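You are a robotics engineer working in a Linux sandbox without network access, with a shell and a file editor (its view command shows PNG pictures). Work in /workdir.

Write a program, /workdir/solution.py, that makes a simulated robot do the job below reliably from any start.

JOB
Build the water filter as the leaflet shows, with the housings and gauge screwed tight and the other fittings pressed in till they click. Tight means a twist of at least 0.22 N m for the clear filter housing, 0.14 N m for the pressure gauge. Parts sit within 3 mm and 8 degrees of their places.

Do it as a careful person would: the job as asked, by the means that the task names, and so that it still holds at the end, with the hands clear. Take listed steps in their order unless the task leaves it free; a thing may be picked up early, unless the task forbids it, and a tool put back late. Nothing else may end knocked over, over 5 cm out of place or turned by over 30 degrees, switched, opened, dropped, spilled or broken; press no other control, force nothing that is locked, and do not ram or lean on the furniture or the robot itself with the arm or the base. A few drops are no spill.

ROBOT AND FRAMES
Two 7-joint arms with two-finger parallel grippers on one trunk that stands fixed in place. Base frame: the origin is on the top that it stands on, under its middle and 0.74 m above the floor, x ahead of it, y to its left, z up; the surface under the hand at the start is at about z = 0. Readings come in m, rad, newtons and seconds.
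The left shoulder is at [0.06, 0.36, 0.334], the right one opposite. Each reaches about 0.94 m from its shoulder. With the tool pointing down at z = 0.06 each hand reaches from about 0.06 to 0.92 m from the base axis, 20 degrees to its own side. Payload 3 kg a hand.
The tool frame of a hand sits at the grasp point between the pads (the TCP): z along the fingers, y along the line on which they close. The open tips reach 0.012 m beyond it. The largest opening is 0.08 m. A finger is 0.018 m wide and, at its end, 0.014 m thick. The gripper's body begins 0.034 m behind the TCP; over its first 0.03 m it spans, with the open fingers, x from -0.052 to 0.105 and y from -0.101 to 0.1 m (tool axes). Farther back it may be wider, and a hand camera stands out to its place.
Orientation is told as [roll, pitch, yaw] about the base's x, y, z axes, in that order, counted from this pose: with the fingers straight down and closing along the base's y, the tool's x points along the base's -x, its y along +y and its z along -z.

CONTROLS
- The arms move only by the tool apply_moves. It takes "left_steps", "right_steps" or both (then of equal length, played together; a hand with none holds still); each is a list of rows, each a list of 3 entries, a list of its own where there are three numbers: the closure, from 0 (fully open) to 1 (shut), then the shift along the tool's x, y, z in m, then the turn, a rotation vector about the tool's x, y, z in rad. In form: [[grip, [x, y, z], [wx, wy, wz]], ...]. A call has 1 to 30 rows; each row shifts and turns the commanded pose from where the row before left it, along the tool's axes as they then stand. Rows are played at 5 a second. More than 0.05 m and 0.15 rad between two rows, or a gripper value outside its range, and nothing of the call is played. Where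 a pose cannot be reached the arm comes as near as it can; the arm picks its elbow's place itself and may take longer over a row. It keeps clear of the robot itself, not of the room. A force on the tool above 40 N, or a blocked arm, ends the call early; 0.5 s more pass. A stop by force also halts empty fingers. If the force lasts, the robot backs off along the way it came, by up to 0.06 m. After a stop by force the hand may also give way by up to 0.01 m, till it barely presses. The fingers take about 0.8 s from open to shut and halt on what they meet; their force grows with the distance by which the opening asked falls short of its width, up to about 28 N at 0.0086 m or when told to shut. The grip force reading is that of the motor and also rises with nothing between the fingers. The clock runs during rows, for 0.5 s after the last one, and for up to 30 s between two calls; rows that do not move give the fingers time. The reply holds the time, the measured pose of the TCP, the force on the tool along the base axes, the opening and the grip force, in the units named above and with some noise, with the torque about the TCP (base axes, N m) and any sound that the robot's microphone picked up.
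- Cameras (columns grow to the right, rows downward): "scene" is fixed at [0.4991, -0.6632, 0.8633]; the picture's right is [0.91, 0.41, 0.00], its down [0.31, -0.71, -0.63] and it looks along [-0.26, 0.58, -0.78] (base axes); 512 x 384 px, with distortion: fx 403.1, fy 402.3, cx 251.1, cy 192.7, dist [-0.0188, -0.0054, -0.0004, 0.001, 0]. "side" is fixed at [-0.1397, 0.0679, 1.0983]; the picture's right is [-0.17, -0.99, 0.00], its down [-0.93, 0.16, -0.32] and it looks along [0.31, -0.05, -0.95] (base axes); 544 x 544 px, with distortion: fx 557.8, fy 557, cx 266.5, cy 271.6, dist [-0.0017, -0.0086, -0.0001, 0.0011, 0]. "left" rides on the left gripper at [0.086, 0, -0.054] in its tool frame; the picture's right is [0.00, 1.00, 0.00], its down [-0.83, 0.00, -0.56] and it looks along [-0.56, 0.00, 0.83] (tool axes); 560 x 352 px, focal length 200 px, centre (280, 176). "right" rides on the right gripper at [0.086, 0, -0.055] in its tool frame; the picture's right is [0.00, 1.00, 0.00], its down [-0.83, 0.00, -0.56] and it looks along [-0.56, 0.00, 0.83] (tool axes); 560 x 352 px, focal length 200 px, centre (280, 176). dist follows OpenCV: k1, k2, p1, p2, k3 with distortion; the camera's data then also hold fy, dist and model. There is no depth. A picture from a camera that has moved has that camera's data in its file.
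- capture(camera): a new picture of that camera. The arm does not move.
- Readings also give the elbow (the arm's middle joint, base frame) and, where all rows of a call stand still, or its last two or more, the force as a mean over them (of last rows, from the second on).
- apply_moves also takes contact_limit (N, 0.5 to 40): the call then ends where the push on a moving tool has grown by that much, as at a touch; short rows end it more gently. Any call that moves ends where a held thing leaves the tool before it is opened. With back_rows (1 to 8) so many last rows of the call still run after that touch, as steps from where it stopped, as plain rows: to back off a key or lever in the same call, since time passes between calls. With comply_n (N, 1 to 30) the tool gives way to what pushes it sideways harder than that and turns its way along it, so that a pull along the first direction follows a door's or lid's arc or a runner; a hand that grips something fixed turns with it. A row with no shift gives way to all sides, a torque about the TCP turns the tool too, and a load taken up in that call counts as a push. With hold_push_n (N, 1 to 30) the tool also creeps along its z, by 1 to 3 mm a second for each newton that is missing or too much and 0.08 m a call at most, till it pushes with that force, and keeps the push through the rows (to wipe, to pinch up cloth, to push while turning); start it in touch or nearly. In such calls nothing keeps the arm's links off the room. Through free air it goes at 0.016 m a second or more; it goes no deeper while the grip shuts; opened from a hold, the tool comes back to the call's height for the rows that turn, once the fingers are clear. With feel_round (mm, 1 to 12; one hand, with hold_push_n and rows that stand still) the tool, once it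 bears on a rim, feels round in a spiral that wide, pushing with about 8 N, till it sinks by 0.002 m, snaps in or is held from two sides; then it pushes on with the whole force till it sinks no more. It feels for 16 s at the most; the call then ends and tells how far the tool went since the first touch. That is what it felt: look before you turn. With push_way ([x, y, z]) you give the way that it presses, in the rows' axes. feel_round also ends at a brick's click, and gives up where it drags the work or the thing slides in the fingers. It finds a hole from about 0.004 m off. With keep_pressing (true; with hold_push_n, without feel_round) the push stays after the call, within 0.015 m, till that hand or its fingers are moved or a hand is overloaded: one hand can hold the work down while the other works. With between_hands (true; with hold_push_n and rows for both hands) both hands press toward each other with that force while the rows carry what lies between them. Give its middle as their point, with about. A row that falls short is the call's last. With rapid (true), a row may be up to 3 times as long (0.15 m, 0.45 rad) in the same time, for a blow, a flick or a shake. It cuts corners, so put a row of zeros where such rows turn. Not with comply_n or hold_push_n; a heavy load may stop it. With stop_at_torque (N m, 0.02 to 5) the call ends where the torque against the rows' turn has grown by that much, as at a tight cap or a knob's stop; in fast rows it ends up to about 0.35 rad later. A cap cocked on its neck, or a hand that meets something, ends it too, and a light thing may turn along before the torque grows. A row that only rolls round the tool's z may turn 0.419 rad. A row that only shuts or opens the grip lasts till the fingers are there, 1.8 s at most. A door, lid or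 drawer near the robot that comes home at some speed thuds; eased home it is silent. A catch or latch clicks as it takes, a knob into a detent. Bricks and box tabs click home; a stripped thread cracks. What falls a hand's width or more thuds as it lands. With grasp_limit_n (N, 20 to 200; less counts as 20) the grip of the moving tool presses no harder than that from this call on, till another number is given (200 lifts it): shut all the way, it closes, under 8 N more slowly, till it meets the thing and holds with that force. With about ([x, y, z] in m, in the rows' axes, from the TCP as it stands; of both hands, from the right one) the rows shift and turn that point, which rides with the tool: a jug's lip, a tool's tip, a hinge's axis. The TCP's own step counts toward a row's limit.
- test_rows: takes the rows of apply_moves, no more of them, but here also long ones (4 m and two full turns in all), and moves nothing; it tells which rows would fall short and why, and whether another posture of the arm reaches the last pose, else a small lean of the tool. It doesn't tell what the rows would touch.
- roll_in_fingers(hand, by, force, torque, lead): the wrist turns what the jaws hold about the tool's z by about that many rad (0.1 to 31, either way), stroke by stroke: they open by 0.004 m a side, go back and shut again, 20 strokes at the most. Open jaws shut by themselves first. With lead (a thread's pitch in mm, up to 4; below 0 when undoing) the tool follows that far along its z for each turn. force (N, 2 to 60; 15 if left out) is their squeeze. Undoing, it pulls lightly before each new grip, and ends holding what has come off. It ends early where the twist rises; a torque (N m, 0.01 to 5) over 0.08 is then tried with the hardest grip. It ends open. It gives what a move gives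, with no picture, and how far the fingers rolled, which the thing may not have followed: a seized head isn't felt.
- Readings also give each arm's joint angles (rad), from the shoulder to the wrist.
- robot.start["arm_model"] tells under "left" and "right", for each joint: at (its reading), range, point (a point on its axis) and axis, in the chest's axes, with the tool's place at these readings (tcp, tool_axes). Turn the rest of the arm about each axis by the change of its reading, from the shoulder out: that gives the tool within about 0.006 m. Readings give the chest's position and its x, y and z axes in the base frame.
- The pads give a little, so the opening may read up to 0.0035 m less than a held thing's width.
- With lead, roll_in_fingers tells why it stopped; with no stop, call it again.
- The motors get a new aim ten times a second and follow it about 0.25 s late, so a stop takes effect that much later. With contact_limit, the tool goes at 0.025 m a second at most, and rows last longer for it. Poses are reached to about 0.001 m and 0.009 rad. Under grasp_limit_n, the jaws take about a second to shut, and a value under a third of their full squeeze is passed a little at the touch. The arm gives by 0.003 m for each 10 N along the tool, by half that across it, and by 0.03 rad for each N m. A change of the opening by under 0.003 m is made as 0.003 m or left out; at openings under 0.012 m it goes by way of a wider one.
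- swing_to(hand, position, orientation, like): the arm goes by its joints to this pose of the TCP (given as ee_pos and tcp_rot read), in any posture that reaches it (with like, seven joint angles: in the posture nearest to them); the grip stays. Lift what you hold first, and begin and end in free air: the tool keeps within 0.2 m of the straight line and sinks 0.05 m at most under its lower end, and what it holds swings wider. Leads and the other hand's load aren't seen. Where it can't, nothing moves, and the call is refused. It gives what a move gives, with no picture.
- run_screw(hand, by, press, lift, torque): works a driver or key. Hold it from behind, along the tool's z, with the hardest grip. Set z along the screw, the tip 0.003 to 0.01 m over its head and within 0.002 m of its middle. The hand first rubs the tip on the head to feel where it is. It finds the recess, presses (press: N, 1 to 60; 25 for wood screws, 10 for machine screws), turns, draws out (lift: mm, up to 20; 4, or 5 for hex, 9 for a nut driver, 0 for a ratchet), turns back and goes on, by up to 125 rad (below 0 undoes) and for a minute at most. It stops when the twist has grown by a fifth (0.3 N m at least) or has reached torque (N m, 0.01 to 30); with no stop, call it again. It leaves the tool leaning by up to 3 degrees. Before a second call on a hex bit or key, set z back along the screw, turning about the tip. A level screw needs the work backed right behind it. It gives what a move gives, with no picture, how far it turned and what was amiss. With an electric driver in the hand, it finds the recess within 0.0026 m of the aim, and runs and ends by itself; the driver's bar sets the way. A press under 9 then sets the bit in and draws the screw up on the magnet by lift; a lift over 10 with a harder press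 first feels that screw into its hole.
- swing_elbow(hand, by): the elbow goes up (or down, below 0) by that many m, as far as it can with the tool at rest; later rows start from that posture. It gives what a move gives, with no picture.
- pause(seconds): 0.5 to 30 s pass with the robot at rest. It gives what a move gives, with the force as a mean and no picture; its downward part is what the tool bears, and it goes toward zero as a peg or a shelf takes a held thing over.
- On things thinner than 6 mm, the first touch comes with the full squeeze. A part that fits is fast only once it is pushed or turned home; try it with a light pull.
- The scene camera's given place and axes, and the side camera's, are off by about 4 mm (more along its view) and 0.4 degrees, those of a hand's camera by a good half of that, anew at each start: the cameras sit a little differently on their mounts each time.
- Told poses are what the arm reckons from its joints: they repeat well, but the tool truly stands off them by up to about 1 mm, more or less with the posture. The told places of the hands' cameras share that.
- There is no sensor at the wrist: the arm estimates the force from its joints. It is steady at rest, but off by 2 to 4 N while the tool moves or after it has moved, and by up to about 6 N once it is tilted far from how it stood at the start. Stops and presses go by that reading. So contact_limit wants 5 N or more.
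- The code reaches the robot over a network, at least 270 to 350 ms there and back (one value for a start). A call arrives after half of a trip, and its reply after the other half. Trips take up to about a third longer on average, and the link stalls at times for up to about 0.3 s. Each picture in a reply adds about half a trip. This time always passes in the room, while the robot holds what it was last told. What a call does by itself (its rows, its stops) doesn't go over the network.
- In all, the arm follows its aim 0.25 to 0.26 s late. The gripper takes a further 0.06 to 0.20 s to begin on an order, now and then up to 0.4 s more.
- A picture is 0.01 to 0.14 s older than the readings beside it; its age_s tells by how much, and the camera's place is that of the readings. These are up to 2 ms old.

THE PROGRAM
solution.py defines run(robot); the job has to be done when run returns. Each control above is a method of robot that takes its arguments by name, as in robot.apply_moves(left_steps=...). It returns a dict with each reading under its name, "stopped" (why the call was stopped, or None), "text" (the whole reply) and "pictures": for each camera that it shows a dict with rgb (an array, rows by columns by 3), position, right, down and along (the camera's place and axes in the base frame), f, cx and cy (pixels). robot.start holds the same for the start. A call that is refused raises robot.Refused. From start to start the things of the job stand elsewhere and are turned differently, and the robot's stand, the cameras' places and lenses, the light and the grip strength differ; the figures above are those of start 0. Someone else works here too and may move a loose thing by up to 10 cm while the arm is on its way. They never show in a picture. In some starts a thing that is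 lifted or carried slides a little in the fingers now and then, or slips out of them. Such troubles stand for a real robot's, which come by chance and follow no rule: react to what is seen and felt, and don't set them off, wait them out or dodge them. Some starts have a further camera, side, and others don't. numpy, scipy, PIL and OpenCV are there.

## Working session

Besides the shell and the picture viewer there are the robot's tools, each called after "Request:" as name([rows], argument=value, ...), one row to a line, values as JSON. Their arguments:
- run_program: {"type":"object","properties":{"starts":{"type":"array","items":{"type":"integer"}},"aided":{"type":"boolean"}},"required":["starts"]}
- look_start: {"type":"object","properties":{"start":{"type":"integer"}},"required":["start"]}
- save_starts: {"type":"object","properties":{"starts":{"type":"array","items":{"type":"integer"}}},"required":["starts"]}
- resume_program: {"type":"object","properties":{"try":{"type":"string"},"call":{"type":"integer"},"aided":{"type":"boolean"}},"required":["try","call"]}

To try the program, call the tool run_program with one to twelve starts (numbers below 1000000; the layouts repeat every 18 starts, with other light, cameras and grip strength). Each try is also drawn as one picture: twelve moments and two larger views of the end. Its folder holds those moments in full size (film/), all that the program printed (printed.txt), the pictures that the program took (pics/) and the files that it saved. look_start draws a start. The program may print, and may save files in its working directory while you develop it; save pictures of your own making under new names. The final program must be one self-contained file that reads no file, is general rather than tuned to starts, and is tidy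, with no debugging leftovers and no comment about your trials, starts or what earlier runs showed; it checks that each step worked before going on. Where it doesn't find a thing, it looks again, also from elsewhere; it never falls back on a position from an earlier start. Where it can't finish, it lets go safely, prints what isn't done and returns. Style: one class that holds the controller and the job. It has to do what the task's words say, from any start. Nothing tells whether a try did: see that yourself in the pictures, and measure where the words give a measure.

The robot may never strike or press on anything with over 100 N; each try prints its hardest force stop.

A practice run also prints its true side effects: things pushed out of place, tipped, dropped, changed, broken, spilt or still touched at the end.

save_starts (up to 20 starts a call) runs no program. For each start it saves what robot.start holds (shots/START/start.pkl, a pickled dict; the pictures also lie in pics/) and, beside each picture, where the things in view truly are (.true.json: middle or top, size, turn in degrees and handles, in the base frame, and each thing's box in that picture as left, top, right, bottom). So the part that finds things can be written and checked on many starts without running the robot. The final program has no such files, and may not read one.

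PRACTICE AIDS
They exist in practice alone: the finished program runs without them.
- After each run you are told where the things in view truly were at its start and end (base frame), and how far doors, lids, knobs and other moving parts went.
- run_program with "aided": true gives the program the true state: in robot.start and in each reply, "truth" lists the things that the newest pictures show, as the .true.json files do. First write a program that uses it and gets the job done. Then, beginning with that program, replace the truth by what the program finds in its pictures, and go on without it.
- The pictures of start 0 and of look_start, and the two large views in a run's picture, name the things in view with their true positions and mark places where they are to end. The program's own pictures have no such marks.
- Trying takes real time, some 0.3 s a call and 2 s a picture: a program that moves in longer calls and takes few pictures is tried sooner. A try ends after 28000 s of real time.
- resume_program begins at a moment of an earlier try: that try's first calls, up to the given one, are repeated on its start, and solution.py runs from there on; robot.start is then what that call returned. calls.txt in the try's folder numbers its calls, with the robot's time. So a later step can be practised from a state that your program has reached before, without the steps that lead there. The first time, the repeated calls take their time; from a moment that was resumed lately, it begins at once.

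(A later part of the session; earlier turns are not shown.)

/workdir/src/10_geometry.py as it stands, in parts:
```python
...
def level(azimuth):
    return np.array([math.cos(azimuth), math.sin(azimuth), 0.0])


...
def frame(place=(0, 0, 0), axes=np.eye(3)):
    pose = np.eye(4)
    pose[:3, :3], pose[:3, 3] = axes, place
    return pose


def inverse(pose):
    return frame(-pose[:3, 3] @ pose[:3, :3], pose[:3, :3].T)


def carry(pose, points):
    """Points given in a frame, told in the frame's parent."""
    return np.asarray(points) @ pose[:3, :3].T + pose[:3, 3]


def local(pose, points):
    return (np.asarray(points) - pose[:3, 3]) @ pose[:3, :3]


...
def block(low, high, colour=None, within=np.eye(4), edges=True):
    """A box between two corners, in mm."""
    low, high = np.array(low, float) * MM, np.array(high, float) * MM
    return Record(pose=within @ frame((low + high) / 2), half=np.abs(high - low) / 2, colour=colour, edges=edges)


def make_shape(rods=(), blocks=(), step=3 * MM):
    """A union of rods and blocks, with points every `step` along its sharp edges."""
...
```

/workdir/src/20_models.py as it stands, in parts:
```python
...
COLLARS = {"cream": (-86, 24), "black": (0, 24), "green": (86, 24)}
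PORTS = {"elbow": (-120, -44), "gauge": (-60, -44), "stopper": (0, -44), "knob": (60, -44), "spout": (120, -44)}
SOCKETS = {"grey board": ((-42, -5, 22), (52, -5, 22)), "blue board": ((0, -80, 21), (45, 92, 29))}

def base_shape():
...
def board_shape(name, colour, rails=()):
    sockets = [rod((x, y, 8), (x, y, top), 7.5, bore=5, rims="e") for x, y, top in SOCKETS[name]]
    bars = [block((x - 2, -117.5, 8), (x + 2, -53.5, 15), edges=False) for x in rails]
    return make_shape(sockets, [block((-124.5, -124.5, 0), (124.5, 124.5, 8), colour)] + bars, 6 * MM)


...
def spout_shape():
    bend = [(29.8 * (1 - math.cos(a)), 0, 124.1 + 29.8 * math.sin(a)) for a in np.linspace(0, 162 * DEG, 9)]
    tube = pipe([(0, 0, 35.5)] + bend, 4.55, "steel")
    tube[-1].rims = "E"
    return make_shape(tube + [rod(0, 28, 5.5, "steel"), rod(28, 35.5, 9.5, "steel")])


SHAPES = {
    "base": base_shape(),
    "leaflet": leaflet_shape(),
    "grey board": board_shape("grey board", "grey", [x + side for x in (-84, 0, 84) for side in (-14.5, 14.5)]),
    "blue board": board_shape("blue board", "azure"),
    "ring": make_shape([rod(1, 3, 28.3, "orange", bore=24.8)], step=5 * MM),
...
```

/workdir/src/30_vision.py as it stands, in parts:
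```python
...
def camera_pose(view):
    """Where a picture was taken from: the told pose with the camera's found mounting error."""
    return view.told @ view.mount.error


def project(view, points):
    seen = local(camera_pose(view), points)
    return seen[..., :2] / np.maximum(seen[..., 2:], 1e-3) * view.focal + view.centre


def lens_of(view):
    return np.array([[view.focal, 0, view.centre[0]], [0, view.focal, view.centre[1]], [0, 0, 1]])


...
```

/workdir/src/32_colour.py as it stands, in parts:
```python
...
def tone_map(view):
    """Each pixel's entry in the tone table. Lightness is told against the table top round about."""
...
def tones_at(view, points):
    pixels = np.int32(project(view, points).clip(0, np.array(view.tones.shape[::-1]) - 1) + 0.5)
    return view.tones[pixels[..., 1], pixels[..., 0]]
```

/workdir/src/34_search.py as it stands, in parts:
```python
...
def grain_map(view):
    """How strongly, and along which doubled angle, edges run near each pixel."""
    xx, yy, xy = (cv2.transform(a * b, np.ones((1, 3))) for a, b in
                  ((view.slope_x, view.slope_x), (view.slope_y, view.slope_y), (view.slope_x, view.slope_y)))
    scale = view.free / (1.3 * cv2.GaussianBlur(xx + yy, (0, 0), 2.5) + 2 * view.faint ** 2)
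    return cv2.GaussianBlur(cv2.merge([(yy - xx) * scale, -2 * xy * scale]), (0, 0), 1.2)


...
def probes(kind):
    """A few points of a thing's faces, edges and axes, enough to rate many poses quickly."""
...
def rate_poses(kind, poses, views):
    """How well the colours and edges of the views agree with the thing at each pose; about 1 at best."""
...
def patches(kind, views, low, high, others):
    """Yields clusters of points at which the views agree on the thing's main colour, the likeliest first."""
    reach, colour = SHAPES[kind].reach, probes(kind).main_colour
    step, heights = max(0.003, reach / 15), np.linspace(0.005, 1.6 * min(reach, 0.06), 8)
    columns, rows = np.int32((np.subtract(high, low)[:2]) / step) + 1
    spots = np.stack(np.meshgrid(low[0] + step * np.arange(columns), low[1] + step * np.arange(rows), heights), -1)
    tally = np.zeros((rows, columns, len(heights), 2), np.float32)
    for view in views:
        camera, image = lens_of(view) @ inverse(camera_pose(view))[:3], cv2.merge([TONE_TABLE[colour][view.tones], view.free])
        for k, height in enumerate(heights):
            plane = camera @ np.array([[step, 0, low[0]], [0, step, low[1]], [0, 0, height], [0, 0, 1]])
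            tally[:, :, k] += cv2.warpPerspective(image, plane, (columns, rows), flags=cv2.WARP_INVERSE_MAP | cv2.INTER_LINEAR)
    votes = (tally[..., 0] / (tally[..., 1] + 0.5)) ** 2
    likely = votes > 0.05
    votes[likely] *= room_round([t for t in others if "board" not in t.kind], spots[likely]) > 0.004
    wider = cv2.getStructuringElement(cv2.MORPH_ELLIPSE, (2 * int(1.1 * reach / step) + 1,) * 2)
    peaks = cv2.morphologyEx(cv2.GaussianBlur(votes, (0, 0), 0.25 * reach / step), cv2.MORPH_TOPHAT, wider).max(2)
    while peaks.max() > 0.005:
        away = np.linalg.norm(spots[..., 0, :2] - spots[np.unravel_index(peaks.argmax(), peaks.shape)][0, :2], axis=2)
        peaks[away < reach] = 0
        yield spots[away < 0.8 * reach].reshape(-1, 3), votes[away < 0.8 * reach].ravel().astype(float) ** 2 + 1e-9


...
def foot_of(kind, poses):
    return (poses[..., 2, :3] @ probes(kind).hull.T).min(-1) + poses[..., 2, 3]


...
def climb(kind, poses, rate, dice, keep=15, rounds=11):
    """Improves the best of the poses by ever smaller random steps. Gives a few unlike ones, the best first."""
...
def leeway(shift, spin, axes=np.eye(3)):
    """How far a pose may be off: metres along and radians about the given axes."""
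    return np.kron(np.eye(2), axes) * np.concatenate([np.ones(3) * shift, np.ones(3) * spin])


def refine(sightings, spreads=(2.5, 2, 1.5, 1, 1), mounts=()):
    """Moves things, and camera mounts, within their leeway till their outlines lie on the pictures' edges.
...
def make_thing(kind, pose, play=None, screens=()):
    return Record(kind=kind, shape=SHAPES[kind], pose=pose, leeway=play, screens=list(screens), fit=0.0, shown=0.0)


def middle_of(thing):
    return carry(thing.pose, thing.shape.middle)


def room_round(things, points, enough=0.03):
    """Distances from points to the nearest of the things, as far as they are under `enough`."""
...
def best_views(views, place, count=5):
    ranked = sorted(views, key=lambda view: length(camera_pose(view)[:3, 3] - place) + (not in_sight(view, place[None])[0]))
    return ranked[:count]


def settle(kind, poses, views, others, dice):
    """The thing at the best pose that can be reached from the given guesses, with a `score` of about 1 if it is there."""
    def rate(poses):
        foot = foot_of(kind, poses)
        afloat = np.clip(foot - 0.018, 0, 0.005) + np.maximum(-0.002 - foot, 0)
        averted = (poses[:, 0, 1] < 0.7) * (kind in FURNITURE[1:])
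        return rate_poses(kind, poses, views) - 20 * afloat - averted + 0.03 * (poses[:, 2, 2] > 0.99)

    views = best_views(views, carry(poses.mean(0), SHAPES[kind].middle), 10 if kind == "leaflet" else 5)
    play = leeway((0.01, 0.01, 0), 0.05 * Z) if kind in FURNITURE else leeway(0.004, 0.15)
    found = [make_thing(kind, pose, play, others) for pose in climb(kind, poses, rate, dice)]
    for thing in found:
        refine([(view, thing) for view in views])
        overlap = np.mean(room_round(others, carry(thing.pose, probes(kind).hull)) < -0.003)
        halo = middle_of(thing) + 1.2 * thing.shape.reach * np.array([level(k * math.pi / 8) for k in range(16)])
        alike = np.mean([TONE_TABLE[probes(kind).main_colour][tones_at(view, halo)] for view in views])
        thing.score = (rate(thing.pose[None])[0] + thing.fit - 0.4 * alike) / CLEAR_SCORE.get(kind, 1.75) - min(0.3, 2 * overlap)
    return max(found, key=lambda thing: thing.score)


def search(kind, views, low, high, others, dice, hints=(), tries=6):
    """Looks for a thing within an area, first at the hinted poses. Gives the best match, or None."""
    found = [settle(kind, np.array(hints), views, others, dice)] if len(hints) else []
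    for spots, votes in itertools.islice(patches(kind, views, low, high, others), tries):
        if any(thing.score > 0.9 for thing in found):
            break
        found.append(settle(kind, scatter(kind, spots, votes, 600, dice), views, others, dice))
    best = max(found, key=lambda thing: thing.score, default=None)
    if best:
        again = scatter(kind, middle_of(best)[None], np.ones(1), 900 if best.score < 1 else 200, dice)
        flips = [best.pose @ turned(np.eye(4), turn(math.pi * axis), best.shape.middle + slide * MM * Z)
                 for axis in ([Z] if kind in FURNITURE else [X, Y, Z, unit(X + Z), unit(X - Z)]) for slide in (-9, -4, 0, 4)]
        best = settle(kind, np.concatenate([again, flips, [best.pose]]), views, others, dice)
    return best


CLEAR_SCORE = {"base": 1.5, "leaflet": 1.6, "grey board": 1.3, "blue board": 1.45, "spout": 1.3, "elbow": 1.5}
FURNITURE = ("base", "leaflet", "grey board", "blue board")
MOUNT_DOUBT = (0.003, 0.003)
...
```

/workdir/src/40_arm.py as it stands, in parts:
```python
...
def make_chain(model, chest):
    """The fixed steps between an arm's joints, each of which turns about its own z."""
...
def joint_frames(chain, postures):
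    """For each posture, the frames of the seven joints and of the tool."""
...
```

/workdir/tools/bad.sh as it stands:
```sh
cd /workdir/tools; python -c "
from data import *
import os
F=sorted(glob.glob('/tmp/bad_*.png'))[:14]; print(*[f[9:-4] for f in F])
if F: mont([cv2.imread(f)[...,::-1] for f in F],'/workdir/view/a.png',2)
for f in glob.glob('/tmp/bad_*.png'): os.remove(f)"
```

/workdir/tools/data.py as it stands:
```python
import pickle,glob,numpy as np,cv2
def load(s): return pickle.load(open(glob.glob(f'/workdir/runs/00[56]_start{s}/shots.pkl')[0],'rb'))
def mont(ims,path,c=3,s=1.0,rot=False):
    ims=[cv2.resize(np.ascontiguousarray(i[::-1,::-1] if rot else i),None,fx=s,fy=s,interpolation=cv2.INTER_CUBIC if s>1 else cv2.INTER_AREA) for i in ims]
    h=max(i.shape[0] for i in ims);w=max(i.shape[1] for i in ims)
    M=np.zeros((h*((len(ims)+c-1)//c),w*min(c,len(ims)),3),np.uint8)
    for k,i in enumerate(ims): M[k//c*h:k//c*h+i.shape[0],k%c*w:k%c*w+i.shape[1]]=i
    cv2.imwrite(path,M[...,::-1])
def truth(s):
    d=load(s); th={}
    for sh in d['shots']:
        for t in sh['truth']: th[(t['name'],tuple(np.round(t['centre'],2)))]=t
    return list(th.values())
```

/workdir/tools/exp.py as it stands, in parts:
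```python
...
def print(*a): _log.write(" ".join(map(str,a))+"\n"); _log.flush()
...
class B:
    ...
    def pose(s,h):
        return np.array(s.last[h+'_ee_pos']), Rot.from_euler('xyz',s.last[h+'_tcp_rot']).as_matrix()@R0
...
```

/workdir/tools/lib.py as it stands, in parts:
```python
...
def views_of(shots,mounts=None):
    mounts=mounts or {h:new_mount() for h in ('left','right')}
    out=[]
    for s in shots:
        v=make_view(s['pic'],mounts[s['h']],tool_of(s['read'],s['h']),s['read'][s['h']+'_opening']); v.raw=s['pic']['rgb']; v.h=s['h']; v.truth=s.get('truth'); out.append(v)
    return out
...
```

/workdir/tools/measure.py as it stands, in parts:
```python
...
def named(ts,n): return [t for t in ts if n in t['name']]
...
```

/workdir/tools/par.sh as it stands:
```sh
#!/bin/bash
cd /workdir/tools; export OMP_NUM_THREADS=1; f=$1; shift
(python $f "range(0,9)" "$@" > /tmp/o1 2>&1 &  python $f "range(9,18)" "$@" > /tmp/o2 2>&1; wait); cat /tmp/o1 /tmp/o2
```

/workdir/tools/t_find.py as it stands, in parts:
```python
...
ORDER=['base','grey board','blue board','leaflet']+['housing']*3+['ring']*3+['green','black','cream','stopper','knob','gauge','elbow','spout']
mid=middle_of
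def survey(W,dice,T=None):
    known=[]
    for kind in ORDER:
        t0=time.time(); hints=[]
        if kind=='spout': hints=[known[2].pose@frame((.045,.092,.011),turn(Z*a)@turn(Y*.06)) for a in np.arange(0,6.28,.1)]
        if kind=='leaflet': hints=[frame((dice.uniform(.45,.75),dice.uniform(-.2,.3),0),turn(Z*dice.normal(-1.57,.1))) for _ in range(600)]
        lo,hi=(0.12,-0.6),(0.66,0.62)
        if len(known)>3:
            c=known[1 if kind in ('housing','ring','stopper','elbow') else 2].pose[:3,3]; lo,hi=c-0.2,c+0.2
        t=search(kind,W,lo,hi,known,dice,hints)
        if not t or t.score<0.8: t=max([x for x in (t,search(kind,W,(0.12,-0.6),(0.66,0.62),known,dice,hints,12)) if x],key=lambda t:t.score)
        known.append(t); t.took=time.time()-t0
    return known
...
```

View /workdir/view/a.png

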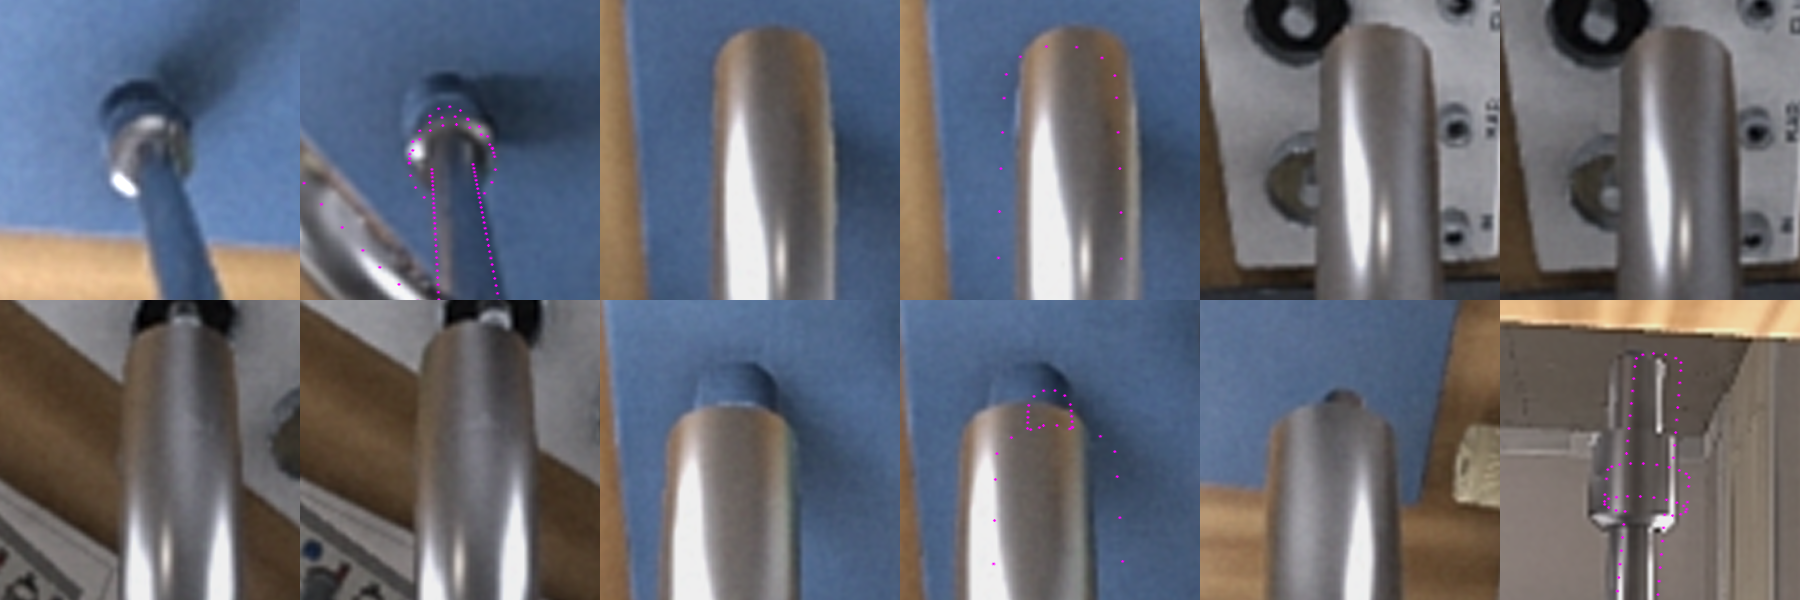

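```bash
cd /workdir && python - <<'E'
s=open('src/20_models.py').read()
s=s.replace("[(0, 0, 35.5)] + bend","[(0, 0, 38)] + bend").replace('[rod(0, 28, 5.5, "steel"), rod(28, 35.5, 9.5, "steel")]','[rod(0, 18, 5.9, "steel", rims="S"), rod(18, 37.5, 9.8, "steel")]')
s=s.replace('''SOCKETS = {"grey board": ((-42, -5, 22), (52, -5, 22)), "blue board": ((0, -80, 21), (45, 92, 29))}''','''# Sockets on the parts boards: x, y, top and bore.
SOCKETS = {"grey board": ((-42, -5, 22, 5), (52, -5, 22, 5)), "blue board": ((0, -80, 21, 5), (45, 92, 29, 6.3))}
# Length and radius of the fittings' stems.
STEMS = {"elbow": (12, 4.7), "gauge": (11, 4.5), "stopper": (10.5, 4.3), "spout": (18, 5.9)}''')
s=s.replace('top), 7.5, bore=5, rims="e") for x, y, top in','top), bore + 3, bore=bore, rims="e") for x, y, top, bore in')
s=s.replace('''    "base": base_shape(),
''','''    "base": base_shape(),
    "robot": make_shape([rod(0, 75, 48), rod((0, 0, 75), (-120, 0, 1030), 20)]
                        + [rod((60, y, 0), (60, y, 400), 72) for y in (-360, 360)], [block((-125, -32, 75), (62, 32, 102))]),
''')
open('src/20_models.py','w').write(s)
s=open('src/34_search.py').read()
s=s.replace('''        camera, image = lens_of(view) @ inverse(camera_pose(view))[:3], cv2.merge([TONE_TABLE[colour][view.tones], view.free])
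''','''        bare = view.free.copy()
        for thing in others:
            corners = carry(thing.pose, probes(thing.kind).hull)
            corners = corners[local(camera_pose(view), corners)[:, 2] > 0.03]
            if len(corners) and thing.kind in ("housing", "leaflet", *COLLARS) + ("base",) * (colour in PLAIN):
                cv2.fillConvexPoly(bare, cv2.convexHull(np.int32(project(view, corners))), 0)
        camera = lens_of(view) @ inverse(camera_pose(view))[:3]
        image = cv2.merge([TONE_TABLE[colour][view.tones] * bare, bare])
''')
a=s.index('def settle'); b=s.index('def search')
s=s[:a]+'''def socket_feet(kind, things):
    """Where the foot of a fitting is when it stands in one of the boards' sockets."""
    stem, radius = STEMS.get(kind, (0, 0))
    return [carry(thing.pose, np.array([x, y, top - stem]) * MM) for thing in things
            for x, y, top, bore in SOCKETS.get(thing.kind, ()) if 0 < bore - radius < 1]


def resting(kind, others):
    """A rating of how natural poses are for a thing at rest, and the leeway that it has there."""
    feet = np.reshape(socket_feet(kind, others), (-1, 1, 3))

    def natural(poses):
        foot = foot_of(kind, poses)
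        afloat = np.clip(foot - 0.018, 0, 0.005) + np.maximum(-0.002 - foot, 0)
        averted = (poses[:, 0, 1] < 0.7) * (kind in FURNITURE[1:])
        socketed = np.exp(-np.sum((poses[:, :3, 3] - feet) ** 2, 2) / 0.003 ** 2).sum(0) * (poses[:, 2, 2] > 0.98)
        return 0.03 * (poses[:, 2, 2] > 0.99) + 0.3 * socketed - 20 * afloat - averted

    return natural, leeway((0.01, 0.01, 0), 0.05 * Z) if kind in FURNITURE else leeway(0.004, 0.15)


def settle(kind, poses, views, others, dice, prior=None):
    """The thing at the best pose to be reached from the guesses, with a `score` of about 1 if it is there."""
    def rate(poses):
        return rate_poses(kind, poses, views) + natural(poses)

    natural, play = prior or resting(kind, others)
    views = best_views(views, carry(poses.mean(0), SHAPES[kind].middle), 10 if kind == "leaflet" else 5)
    found = [make_thing(kind, pose, play, others) for pose in climb(kind, poses, rate, dice)]
    for thing in found:
        refine([(view, thing) for view in views])
        overlap = np.mean(room_round(others, carry(thing.pose, probes(kind).hull)) < -0.003)
        halo = middle_of(thing) + 1.2 * thing.shape.reach * np.array([level(k * math.pi / 8) for k in range(16)])
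        alike = np.mean([TONE_TABLE[probes(kind).main_colour][tones_at(view, halo)] for view in views])
        evidence = rate(thing.pose[None])[0] + thing.fit - 0.4 * alike
        thing.score = evidence / CLEAR_SCORE.get(kind, 1.75) - min(0.3, 2 * overlap)
    return max(found, key=lambda thing: thing.score)


'''+s[b:]
s=s.replace('"spout": 1.3,','"spout": 1.45,').replace('FURNITURE = (','PLAIN = ("white", "steel", "black")\nFURNITURE = (')
open('src/34_search.py','w').write(s)
s=open('tools/t_find.py').read()
s=s.replace("search(kind,W,lo,hi,known,","search(kind,W,lo,hi,known+RB,").replace("(0.66,0.62),known,","(0.66,0.62),known+RB,").replace("mid=middle_of","mid=middle_of; RB=[make_thing('robot',np.eye(4))]")
open('tools/t_find.py','w').write(s)
E
tools/par.sh t_find.py; tools/par.sh t_find.py 2 | grep BAD; bash tools/bad.sh
```

```text
Traceback (most recent call last):
  File "/workdir/tools/t_find.py", line 22, in <module>
    K=survey(W,dice); line=''
  File "/workdir/tools/t_find.py", line 15, in survey
    t=search(kind,W,lo,hi,known+RB,dice,hints)
  File "/workdir/src/34_search.py", line 271, in search
    for spots, votes in itertools.islice(patches(kind, views, low, high, others), tries):
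                        ~~~~~~~~~~~~~~~~^^^^^^^^^^^^^^^^^^^^^^^^^^^^^^^^^^^^^^^^^^^^^^^^
  File "/workdir/src/34_search.py", line 87, in patches
    corners = carry(thing.pose, probes(thing.kind).hull)
                                ~~~~~~^^^^^^^^^^^^
  File "/workdir/src/34_search.py", line 25, in probes
    main = "white" if kind == "gauge" else max(set(colours[picks]), key=list(colours).count)
                                           ~~~^^^^^^^^^^^^^^^^^^^^^^^^^^^^^^^^^^^^^^^^^^^^^^
ValueError: max() iterable argument is empty
Traceback (most recent call last):
  File "/workdir/tools/t_find.py", line 22, in <module>
    K=survey(W,dice); line=''
  File "/workdir/tools/t_find.py", line 15, in survey
    t=search(kind,W,lo,hi,known+RB,dice,hints)
  File "/workdir/src/34_search.py", line 271, in search
    for spots, votes in itertools.islice(patches(kind, views, low, high, others), tries):
                        ~~~~~~~~~~~~~~~~^^^^^^^^^^^^^^^^^^^^^^^^^^^^^^^^^^^^^^^^^^^^^^^^
  File "/workdir/src/34_search.py", line 87, in patches
    corners = carry(thing.pose, probes(thing.kind).hull)
                                ~~~~~~^^^^^^^^^^^^
  File "/workdir/src/34_search.py", line 25, in probes
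    main = "white" if kind == "gauge" else max(set(colours[picks]), key=list(colours).count)
                                           ~~~^^^^^^^^^^^^^^^^^^^^^^^^^^^^^^^^^^^^^^^^^^^^^^
ValueError: max() iterable argument is empty
```

```bash
cd /workdir && python - <<'E'
s=open('src/34_search.py').read()
s=s.replace('''        for thing in others:
            corners = carry(thing.pose, probes(thing.kind).hull)
            corners = corners[local(camera_pose(view), corners)[:, 2] > 0.03]
            if len(corners) and thing.kind in ("housing", "leaflet", *COLLARS) + ("base",) * (colour in PLAIN):
''','''        for corners in hulls:
            corners = corners[local(camera_pose(view), corners)[:, 2] > 0.03]
            if len(corners):
''').replace('''    tally = np.zeros((rows''','''    bulky = ("housing", "leaflet", *COLLARS) + ("base",) * (colour in PLAIN)
    hulls = [carry(thing.pose, probes(thing.kind).hull) for thing in others if thing.kind in bulky]
    tally = np.zeros((rows''')
open('src/34_search.py','w').write(s)
E
tools/par.sh t_find.py; tools/par.sh t_find.py 2 | grep BAD; bash tools/bad.sh
```

```text
0 8s 
1 8s 
2 7s 
3 7s 
4 7s 
5 10s  housing 0.80
6 7s 
7 9s 
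8 9s 
9 9s  grey board 0.90
10 8s 
11 7s 
12 7s  stopper 0.85
13 8s  grey board 0.83
14 8s  elbow 0.88
15 8s  elbow 0.90
16 9s 
17 8s 
```

```bash
cd /workdir && cat >> src/34_search.py <<'E'


def pad_sighting(view):
    """The open fingers in their own camera's picture: they show how that camera sits on its mount."""
    pads = Record(shape=PAD_LINES, pose=view.tool, leeway=leeway(1e-4, 0), screens=[])
    return Record(**{**vars(view), "free": np.ones_like(view.free)}), pads


def table_edge(views, origin, outward, span):
    """How far from the origin the wooden top ends in one direction, judged over a strip to the left of that line."""
    steps = np.arange(0, 0.6, 0.004)
    spots = origin + steps[:, None, None] * outward + np.linspace(0, span, 40)[:, None] * np.cross(Z, outward)
    tones = np.array([tones_at(view, spots) for view in views])
    wooden = (TONE_TABLE["wood"] + TONE_TABLE["orange"])[tones] - 0.3 * (tones != UNSEEN)
    return steps[np.argmax(np.cumsum(wooden.sum((0, 2))))]
E
cat > tools/t_cal.py <<'E'
import sys
from measure import *
for s in eval(sys.argv[1]):
    W=views_of(load(s)['shots']); C=pickle.load(open('/workdir/view/cal.pkl','rb'))[s]; dice=np.random.default_rng(0); M=[W[0].mount,W[6].mount]
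    def err(): return ' '.join(str(np.round(((m.error-C[h])@[0,0,.12,1])[:3]*1000,1)) for m,h in zip(M,('left','right')))
    P=[pad_sighting(v) for v in W]
    refine(P,(8,8,6,5,4,3,2,1.5,1),M); e1=err(); f=[round(np.mean([p.fit for v,p in Q]),2).item() for Q in (P[:6],P[6:])]
    for m in M: m.doubt=3
    W=views_of(load(s)['shots'],dict(left=M[0],right=M[1]))
    for v in W: v.tones=tone_map(v); v.grain=grain_map(v)
    b=search('base',W,(0.1,-.3),(.6,.3),[],dice)
    refine(P[::2]+[(v,b) for v in W],(2,1.5,1,1,.7),M)
    L=named(truth(s),'leaflet')[0]['centre']
    wy=0.4+table_edge(W[3:6],np.array([.55,.4,0]),Y,.35); wx=0.45+table_edge(W[3:6],np.array([.45,wy-.17,0]),X,.15)
    print(s,e1,f,'|',err(),np.round((b.pose-C['base'])[:2,3]*1000,1),'walls %.3f %.3f'%(wx-L[0],wy-L[1]))
E
tools/par.sh t_cal.py
```

```text
0 [-2.9 -2.1 -5.1] [-0.3  1.7 -0.5] [0.55, 0.6] | [-3.  -2.1 -5.6] [-0.6  1.5 -0.5] [1.3 1. ] walls 0.116 0.742
1 [-0.2  0.9 -0.4] [ 0.1  0.4 -0.5] [0.69, 0.71] | [-0.1  0.7 -0.5] [ 0.1  0.3 -0.4] [ 0.3 -0.1] walls 0.124 0.646
2 [-0.3  0.1 -0.4] [-0.2  1.1  0.2] [0.7, 0.73] | [-0.4  0.1 -0.4] [0.1 1.  0.1] [-0.1  0.1] walls 0.104 0.668
3 [-0.4  0.7 -0.5] [-0.1 -0.9  0.9] [0.71, 0.74] | [-0.6  0.8 -0.5] [-0.1 -0.8  1.1] [-0.3  0.1] walls 0.098 0.712
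4 [-0.2 -0.4  0.2] [ 0.9 -0.4 -0.3] [0.77, 0.79] | [-0.1 -0.4  0.2] [ 0.9 -0.3  0. ] [-0.6  0.3] walls 0.104 0.724
5 [ 0.3  0.1 -0.2] [-2.1 -2.2 -5. ] [0.76, 0.58] | [ 0.1  0.2 -0.2] [-1.9 -2.  -4.6] [-0.2  0.2] walls 0.090 0.738
6 [0.1 0.2 0. ] [0.6 0.6 0.2] [0.78, 0.73] | [ 0.2  0.2 -0.1] [0.9 0.6 0.1] [0.1 0.4] walls 0.099 0.670
7 [-0.1 -0.4  0.3] [ 0.5 -0.7  0.4] [0.77, 0.76] | [-0.1 -0.3  0.5] [ 0.5 -0.7  0.4] [-0.5  0.3] walls 0.110 0.701
8 [-0.2  0.2  0.1] [-0.7 -0.2 -1. ] [0.73, 0.53] | [-0.4  0.4  0. ] [-1.3  0.1 -0.2] [-0.3 -0.5] walls 0.100 0.767
9 [-0.1  0.3 -0.5] [-3.5 -1.2 -6.1] [0.67, 0.56] | [ 0.1  0.4 -0.4] [-3.4 -1.2 -6.2] [ 0.4 -0.6] walls 0.106 0.735
10 [0.3 0.6 0. ] [ 0.2 -0.  -0.1] [0.72, 0.64] | [0.4 0.7 0. ] [0.2 0.  0.1] [0.3 0.7] walls 0.108 0.611
11 [-0.4  0.3  0. ] [-0.2 -0.3  0. ] [0.77, 0.66] | [-0.4  0.5  0.1] [-0.3 -0.4  0. ] [ 0.1 -0.5] walls 0.105 0.709
12 [-0.4 -0.5  0.1] [-2.4  1.5  4.3] [0.7, 0.44] | [-0.4 -0.6  0.1] [-2.5  1.3  4.5] [-0.6  0.6] walls 0.115 0.731
13 [ 0.2  0.  -0.6] [-0.4  0.5  0.6] [0.7, 0.76] | [ 0.3  0.1 -0.2] [-0.3  0.6  0.8] [ 0.5 -0.2] walls 0.119 0.668
14 [-0.7  0.3  0.6] [-0.2 -0.9 -0.8] [0.77, 0.75] | [-0.7  0.1  0.4] [-0.2 -0.8 -0.7] [-0.4 -0.1] walls 0.100 0.712
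15 [-0.9  0.1 -0.4] [0.1 0.8 0.2] [0.76, 0.64] | [-1.   0.1 -0.4] [-0.   0.6  0.1] [0.6 0.5] walls 0.096 0.749
16 [-0.4 -0.4 -0.1] [ 0.3 -0.1 -0.5] [0.78, 0.75] | [-0.4 -0.3 -0.1] [ 0.4 -0.2 -0.4] [-0.3 -0.1] walls 0.103 0.756
17 [-0.2 -0.2 -0.2] [ 0.8  0.3 -0.1] [0.78, 0.71] | [-0.1 -0.3  0. ] [ 0.8  0.3 -0.2] [-0.1 -0.1] walls 0.121 0.644
```

```bash
cd /workdir && cat > tools/t_cal.py <<'E'
import sys
from measure import *
for s in eval(sys.argv[1]):
    W=views_of(load(s)['shots']); C=pickle.load(open('/workdir/view/cal.pkl','rb'))[s]; dice=np.random.default_rng(0); M=[W[0].mount,W[6].mount]
    def err(): return ' '.join(str(np.round(((m.error-C[h])@[0,0,.12,1])[:3]*1000,1)) for m,h in zip(M,('left','right')))
    for v in W: v.tones=tone_map(v); v.grain=grain_map(v)
    b=search('base',W,(0.1,-.3),(.6,.3),[],dice); sc=b.score
    S=[(v,b) for v in W]
    refine(S,(6,5,4,3,2,2,1.5,1),M); e1=err()
    P=[pad_sighting(v) for v in W]
    refine(P[::2]+S,(3,2,1.5,1,1,.7),M); f=[round(np.mean([p.fit for v,p in Q]),2).item() for Q in (P[:6:2],P[6::2])]
    print(s,'%.2f %.2f'%(sc,b.fit),e1,f,'|',err(),np.round((b.pose-C['base'])[:2,3]*1000,1))
E
tools/par.sh t_cal.py
```

```text
0 0.78 0.68 [-0.5  0.2 -0.1] [-0.4 -0.8  0.2] [0.79, 0.29] | [-0.1  0.3 -0.1] [-0.5 -0.2  0.1] [-0.3 -0.2]
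1 0.87 0.69 [ 0.4 -0.6 -0.2] [-0.1  0.3  0.2] [0.79, 0.81] | [-0.1  0.6 -0.5] [ 0.   0.3 -0.3] [0.3 0.1]
2 0.75 0.68 [-0.8 -0.1  0.9] [-0.1 -1.   0.3] [0.76, 0.41] | [-0.4  0.2 -0.2] [-0.2  0.1  0.1] [-0.6 -0.2]
3 0.89 0.70 [ 0.  0. -0.] [ 0.2 -0.   0.4] [0.72, 0.84] | [-0.6  0.7 -0.4] [-0.2 -0.7  1. ] [-0.3 -0.1]
4 0.91 0.71 [-0.4 -0.2  0.5] [0.2 0.  1.3] [0.73, 0.73] | [-0.1 -0.3  0.2] [ 0.9 -0.2  0.3] [-0.6  0.2]
5 0.87 0.71 [-0.7  0.8  0. ] [-0.4  0.1  0.3] [0.78, 0.83] | [-0.   0.4 -0.5] [ 0.4 -0.3 -0.3] [ 0. -0.]
6 1.07 0.71 [ 0.1 -0.6 -0.1] [0.7 0.7 0.1] [0.82, 0.8] | [ 0.2  0.1 -0.1] [0.9 0.7 0.1] [0.  0.4]
7 0.91 0.74 [-0.1  0.8 -0.8] [-0.   0.2  0.3] [0.74, 0.86] | [-0.1 -0.   0.1] [ 0.5 -0.6  0.4] [-0.4  0.2]
8 0.86 0.67 [-0.7  0.4  0.3] [-0.1 -1.   0.1] [0.79, 0.42] | [-0.5  0.5  0. ] [-0.6 -0.7  0.2] [-0.1 -0.2]
9 0.84 0.68 [ 0.1 -0.   0.3] [ 0.3 -0.6 -0.8] [0.69, 0.69] | [ 0.1  0.3 -0.4] [ 0.3  0.7 -0.1] [ 0.4 -0. ]
10 0.79 0.74 [ 0.4 -0.4  1.2] [0.5 0.7 0.3] [0.68, 0.82] | [0.2 0.4 0.7] [0.2 0.1 0.1] [0.2 0.5]
11 0.87 0.75 [-0.4  0.1 -0.2] [-0.3 -0.2  0.4] [0.81, 0.72] | [-0.4  0.5  0. ] [-0.3 -0.5  0.1] [-0.2 -0.5]
12 0.72 0.67 [0.4 0.4 0. ] [ 0.1 -0.2  0.3] [0.63, 0.81] | [-0.1 -0.2  0.6] [ 0.  -0.1  0.2] [0.5 0.2]
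13 0.93 0.70 [-0.6  0.2 -0. ] [-0.1 -0.  -0.1] [0.75, 0.77] | [ 0.3  0.  -0.1] [-0.2  0.6  0.7] [ 0.1 -0. ]
14 0.81 0.64 [-0.4 -0.2 -0.8] [0.4 0.4 0.6] [0.76, 0.79] | [-0.8  0.1  0.2] [-0.1 -0.6 -0.5] [ 0.1 -0.5]
15 0.77 0.67 [-0.1 -0.6 -0.7] [ 0.3 -0.2 -0. ] [0.74, 0.74] | [-0.9 -0.1 -0.2] [-0.1  0.4  0.2] [0.  0.4]
16 0.82 0.68 [-0.7  0.5 -0.2] [ 0.1 -0.  -0.1] [0.79, 0.8] | [-0.4 -0.2 -0.2] [ 0.4 -0.2 -0.5] [-0.2 -0.2]
17 0.86 0.72 [-0.5  0.1  0.6] [ 0.  -0.3 -0.3] [0.78, 0.79] | [-0.1 -0.2  0. ] [0.7 0.3 0. ] [-0.1 -0. ]
```

```bash
cd /workdir
python - <<'E'
import sys; sys.path.insert(0,'/workdir/tools')
from lib import *
st=load(7)['start']; np.set_printoptions(suppress=True,precision=3)
print(st.keys())
chest=frame(st['chest position'],np.transpose(st['chest axes']))
for h in ('left','right'):
    m=st['arm_model'][h]; print({k:np.array(v).tolist() for k,v in m.items()})
    ch=make_chain(m,chest); F=joint_frames(ch,st[h+'_joint angles'])[0]; print(F[:,:3,3],F[:,:3,2]); 
for k in (0,3,6,9): r=load(7)['shots'][k]['read']; print(r['left_joint angles'],r['right_joint angles'])
print(r['text'])
E
grep -h "out of reach\|blocked\|fall short" runs/009*/log.txt runs/010*/log.txt | cut -c1-420 | head -14
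```

```text
dict_keys(['stopped', 'text', 'time', 'left_ee_pos', 'left_tcp_rot', 'left_contact_force', 'left_moment', 'left_opening', 'left_grip_force', 'left_joint angles', 'left_elbow', 'right_ee_pos', 'right_tcp_rot', 'right_contact_force', 'right_moment', 'right_opening', 'right_grip_force', 'right_joint angles', 'right_elbow', 'chest position', 'chest axes', 'truth', 'pictures', 'arm_model'])
{'at': [-0.00297, -0.24941, 0.07505, 2.2904, 0.02077, 1.10008, 0.06039], 'range': [[-2.86234, 2.86234], [-1.72788, 1.72788], [-2.86234, 2.86234], [0.10472, 3.03687], [-2.86234, 2.86234], [-0.57596, 3.12414], [-3.64774, 2.07694]], 'point': [[0.06, 0.36, 0.0], [0.06, 0.36, 0.0], [-0.018, 0.3598, 0.3063], [0.0618, 0.3538, 0.3266], [0.4406, 0.3292, 0.2259], [0.4406, 0.3292, 0.2259], [0.5284, 0.3239, 0.1189]], 'axis': [[0.0, 0.0, -1.0], [-0.0029, 1.0, 0.0], [0.2468, 0.0007, -0.9691], [0.0698, 0.9974, 0.0185], [-0.8896, 0.0538, 0.4536], [0.0604, 0.9982, 0.0001], [0.0, -0.0001, 1.0]], 'slides': [False, False, False, False, False, False, False], 'tcp': [0.5284, 0.3239, 0.0189], 'tool_axes': [[-1.0, 0.0001, 0.0], [0.0001, 1.0, 0.0001], [0.0, 0.0001, -1.0]]}
[[ 0.06   0.36   0.334]
 [ 0.06   0.36   0.334]
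 [-0.018  0.36   0.64 ]
 [ 0.062  0.354  0.661]
 [ 0.441  0.329  0.56 ]
 [ 0.441  0.329  0.56 ]
 [ 0.528  0.324  0.453]
 [ 0.529  0.324  0.353]] [[ 0.     0.003 -1.   ]
 [-0.003  1.    -0.   ]
 [ 0.247  0.001 -0.969]
 [ 0.07   0.997  0.019]
 [-0.89   0.054  0.453]
 [ 0.06   0.998 -0.   ]
 [-0.001  0.     1.   ]
 [ 0.001 -0.    -1.   ]]
{'at': [0.27157, 0.25395, 0.06999, 1.90189, -0.02112, 0.98681, 0.35046], 'range': [[-2.86234, 2.86234], [-1.72788, 1.72788], [-2.86234, 2.86234], [0.10472, 3.03687], [-2.86234, 2.86234], [-0.57596, 3.12414], [-3.64774, 2.07694]], 'point': [[0.06, -0.36, 0.0], [0.06, -0.36, 0.0], [0.1365, -0.3387, 0.3059], [0.2117, -0.3118, 0.2852], [0.5558, -0.1877, 0.1422], [0.5558, -0.1877, 0.1422], [0.6384, -0.1574, 0.0351]], 'axis': [[0.0, 0.0, 1.0], [-0.2683, 0.9633, 0.0], [0.242, 0.0674, 0.9679], [-0.3328, 0.9428, 0.0176], [0.7832, 0.2867, -0.5517], [-0.3438, 0.939, -0.0001], [-0.0003, -0.0002, -1.0]], 'slides': [False, False, False, False, False, False, False], 'tcp': [0.6383, -0.1574, -0.0649], 'tool_axes': [[-1.0, -0.0006, 0.0003], [-0.0006, 1.0, -0.0002], [-0.0003, -0.0002, -1.0]]}
[[ 0.06  -0.36   0.334]
 [ 0.06  -0.36   0.334]
 [ 0.137 -0.339  0.64 ]
 [ 0.212 -0.312  0.619]
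 [ 0.556 -0.188  0.476]
 [ 0.556 -0.188  0.476]
 [ 0.638 -0.157  0.368]
 [ 0.638 -0.157  0.268]] [[ 0.     0.     1.   ]
 [-0.269  0.963  0.   ]
 [ 0.243  0.068  0.968]
 [-0.333  0.943  0.018]
 [ 0.782  0.287 -0.553]
 [-0.344  0.939  0.   ]
 [-0.001 -0.    -1.   ]
 [-0.001 -0.    -1.   ]]
[0.34, 0.117, 0.487, 2.19, 0.14, 1.234, 0.41] [0.195, -0.723, -0.009, 2.705, -0.007, 1.159, 0.192]
[-0.042, -0.424, 0.094, 2.697, 0.063, 1.293, 0.003] [0.197, -0.723, -0.009, 2.705, -0.007, 1.159, 0.192]
[-0.099, -0.433, -0.047, 2.745, -0.463, 0.899, -1.232] [0.515, 0.19, 0.361, 2.086, 0.152, 1.244, 0.457]
[-0.099, -0.433, -0.047, 2.745, -0.461, 0.899, -1.232] [0.065, -0.428, -0.012, 2.698, 0.024, 1.292, 0.042]
time: 36.9
left_ee_pos: [0.4117, 0.4572, 0.2513]
left_tcp_rot: [-0.005, 0.337, -1.394]
left_contact_force: [-0.3, 1.1, 0.7]
left_moment: [-0.28, 0.15, 0.1]
left_opening: 0.08
left_grip_force: 0.0
left_joint angles: [-0.099, -0.433, -0.047, 2.745, -0.461, 0.899, -1.232]
left_elbow: [0.0019, 0.358, 0.6549]
right_ee_pos: [0.3462, -0.3403, 0.2471]
right_tcp_rot: [0.007, 0.421, 0.002]
right_contact_force: [-0.9, -1.0, -2.2]
right_moment: [0.22, 0.09, -0.17]
right_opening: 0.08
right_grip_force: 0.1
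right_joint angles: [0.065, -0.428, -0.012, 2.698, 0.024, 1.292, 0.042]
right_elbow: [0.004, -0.365, 0.656]
right joints allow a turn about the tool's z of: [2.967, -4.712]
chest position: [-0.0, -0.0002, 0.3339]
chest axes: [[1.0, -0.0001, 0.0], [0.0001, 1.0, 0.0], [0.0, 0.0, 1.0]]
  14.3 l  pos [ 204.6 -187.2  262.4] err [  0.6   1.2 114.2] [-0.003 -0.     0.002] F [-0.4, -0.3, 1.5] M [-0.03, -0.17, 0.0] op 0.08 0.0 left hand out of reach, approached as far as the arm can: row 1 (row 1: the arm would meet the other arm; short by 0.034 m and 0.0 rad)
  30.6 l  pos [ 175.5 -185.7  319. ] err [  0.5   1.4 173.9] [-0.006 -0.002  0.002] F [-1.1, -0.5, 3.0] M [0.12, -0.03, 0.13] op 0.08 0.0 left hand out of reach, approached as far as the arm can: row 2 (row 2: the arm would meet the other arm; short by 0.02 m and 0.0 rad)
  38.6 l  pos [ 202.5 -346.1  449.4] err [  6.2  13.  175.3] [-0.014  0.013  0.051] F [-0.8, 0.6, 2.4] M [0.11, -0.05, 0.1] op 0.08 0.1 left hand out of reach, approached as far as the arm can: row 10 (row 10: the arm would meet the other arm; short by 0.013 m and 0.052 rad)
  47.5 l  pos [ 244.2 -268.1  451.5] err [ 50.5 123.1 182.5] [-0.198  0.056  0.213] F [-1.9, 1.9, 1.7] M [-0.02, -0.27, -0.05] op 0.08 0.0 left hand out of reach, approached as far as the arm can: row 6 (row 6: the arm is stretched; short by 0.025 m and 0.052 rad)
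  69.4 l  pos [329.5 537.1 412.5] err [-120.5  137.1   12.5] [-0.215  0.048  0.146] F [1.8, 2.2, 1.0] M [-0.12, 0.29, -0.02] op 0.08 0.1 the left wrist leant on something, up to 44 N hardest press of base, trunk or arm so far: 36 N stops so far: 1 stopped in row 5 (left hand): the arm was blocked (hand on something outside); the commanded pose is now the measured one
  13.7 l  pos [350.9 281.8 279. ] err [-0.8  1.6 -2.5] [-0.001 -0.001  0.003] F [1.2, -0.9, -1.9] M [0.29, -0.05, -0.03] op 0.08 0.1 the left forearm leant on something, up to 112 N hardest press of base, trunk or arm so far: 111 N stops so far: 1 stopped in row 3 (left hand): the arm was blocked (forearm on something outside); the commanded pose is now the measured one
  14.9 l  pos [352.5 279.  279.7] err [-13.4  69.9 -11. ] [-0.107  0.119  0.092] F [0.0, -0.3, -2.2] M [0.27, -0.02, -0.11] op 0.08 0.1 the left forearm leant on something, up to 92 N hardest press of base, trunk or arm so far: 111 N stops so far: 2 stopped in row 2 (left hand): the arm was blocked (forearm on something outside); the commanded pose is now the measured one
  15.9 l  pos [352.4 278.  279.8] err [-28.5 141.6 -22.5] [-0.222  0.242  0.182] F [-0.4, -0.2, -1.2] M [0.26, 0.04, -0.16] op 0.08 0.1 the left forearm leant on something, up to 22 N hardest press of base, trunk or arm so far: 111 N stops so far: 3 stopped in row 2 (left hand): the arm was blocked; the commanded pose is now the measured one
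  46.6 l  pos [302.5 222.5 324.4] err [ 1.8 -5.4 -0.3] [-0.002  0.008  0.001] F [-0.3, 0.7, 0.2] M [0.04, 0.08, -0.1] op 0.08 0.0 the left forearm leant on something, up to 30 N hardest press of base, trunk or arm so far: 111 N stops so far: 4 stopped in row 2 (left hand): the arm was blocked (forearm on something outside); the commanded pose is now the measured one
  24.8 l  pos [262.4  64.4 155.1] err [ 0.1 -0.2 79.1] [ 0.005  0.002 -0.   ] F [-1.6, -1.5, -1.3] M [0.15, -0.31, -0.01] op 0.0391 28.0 stops so far: 1 stopped in row 1 (left hand): the arm was blocked (arm near the robot's body); the commanded pose is now the measured one
  29.8 l stroke pos [262.8  64.5 132.2] err [0.4 0.1 0. ] [ 0.002 -0.001  1.549] F [0.8, 0.6, -0.8] M [-0.09, -0.18, 0.18] op 0.0391 27.9 stops so far: 2 stopped in row 1 (left hand): the arm was blocked (arm near the robot's body); the commanded pose is now the measured one
  35.3 l stroke pos [262.3  64.6 132.4] err [0.  0.  0.2] [ 0.005 -0.     1.553] F [0.2, -0.3, 0.4] M [0.08, -0.12, -0.09] op 0.0 21.2 stops so far: 3 stopped in row 1 (left hand): the arm was blocked (arm near the robot's body); the commanded pose is now the measured one
  41.0 l stroke pos [262.1  64.9 132.2] err [-0.2  0.3 -0.2] [ 0.005 -0.     1.551] F [-0.3, -0.1, 0.6] M [0.08, -0.08, -0.04] op 0.0 19.8 stops so far: 4 stopped in row 1 (left hand): the arm was blocked (arm near the robot's body); the commanded pose is now the measured one
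  46.7 l stroke pos [262.1  64.6 132.2] err [-0.2  0.   0. ] [ 0.003 -0.001  1.556] F [-0.5, -0.2, 0.5] M [0.04, -0.06, -0.04] op 0.0 22.2 stops so far: 5 stopped in row 1 (left hand): the arm was blocked (arm near the robot's body); the commanded pose is now the measured one
```

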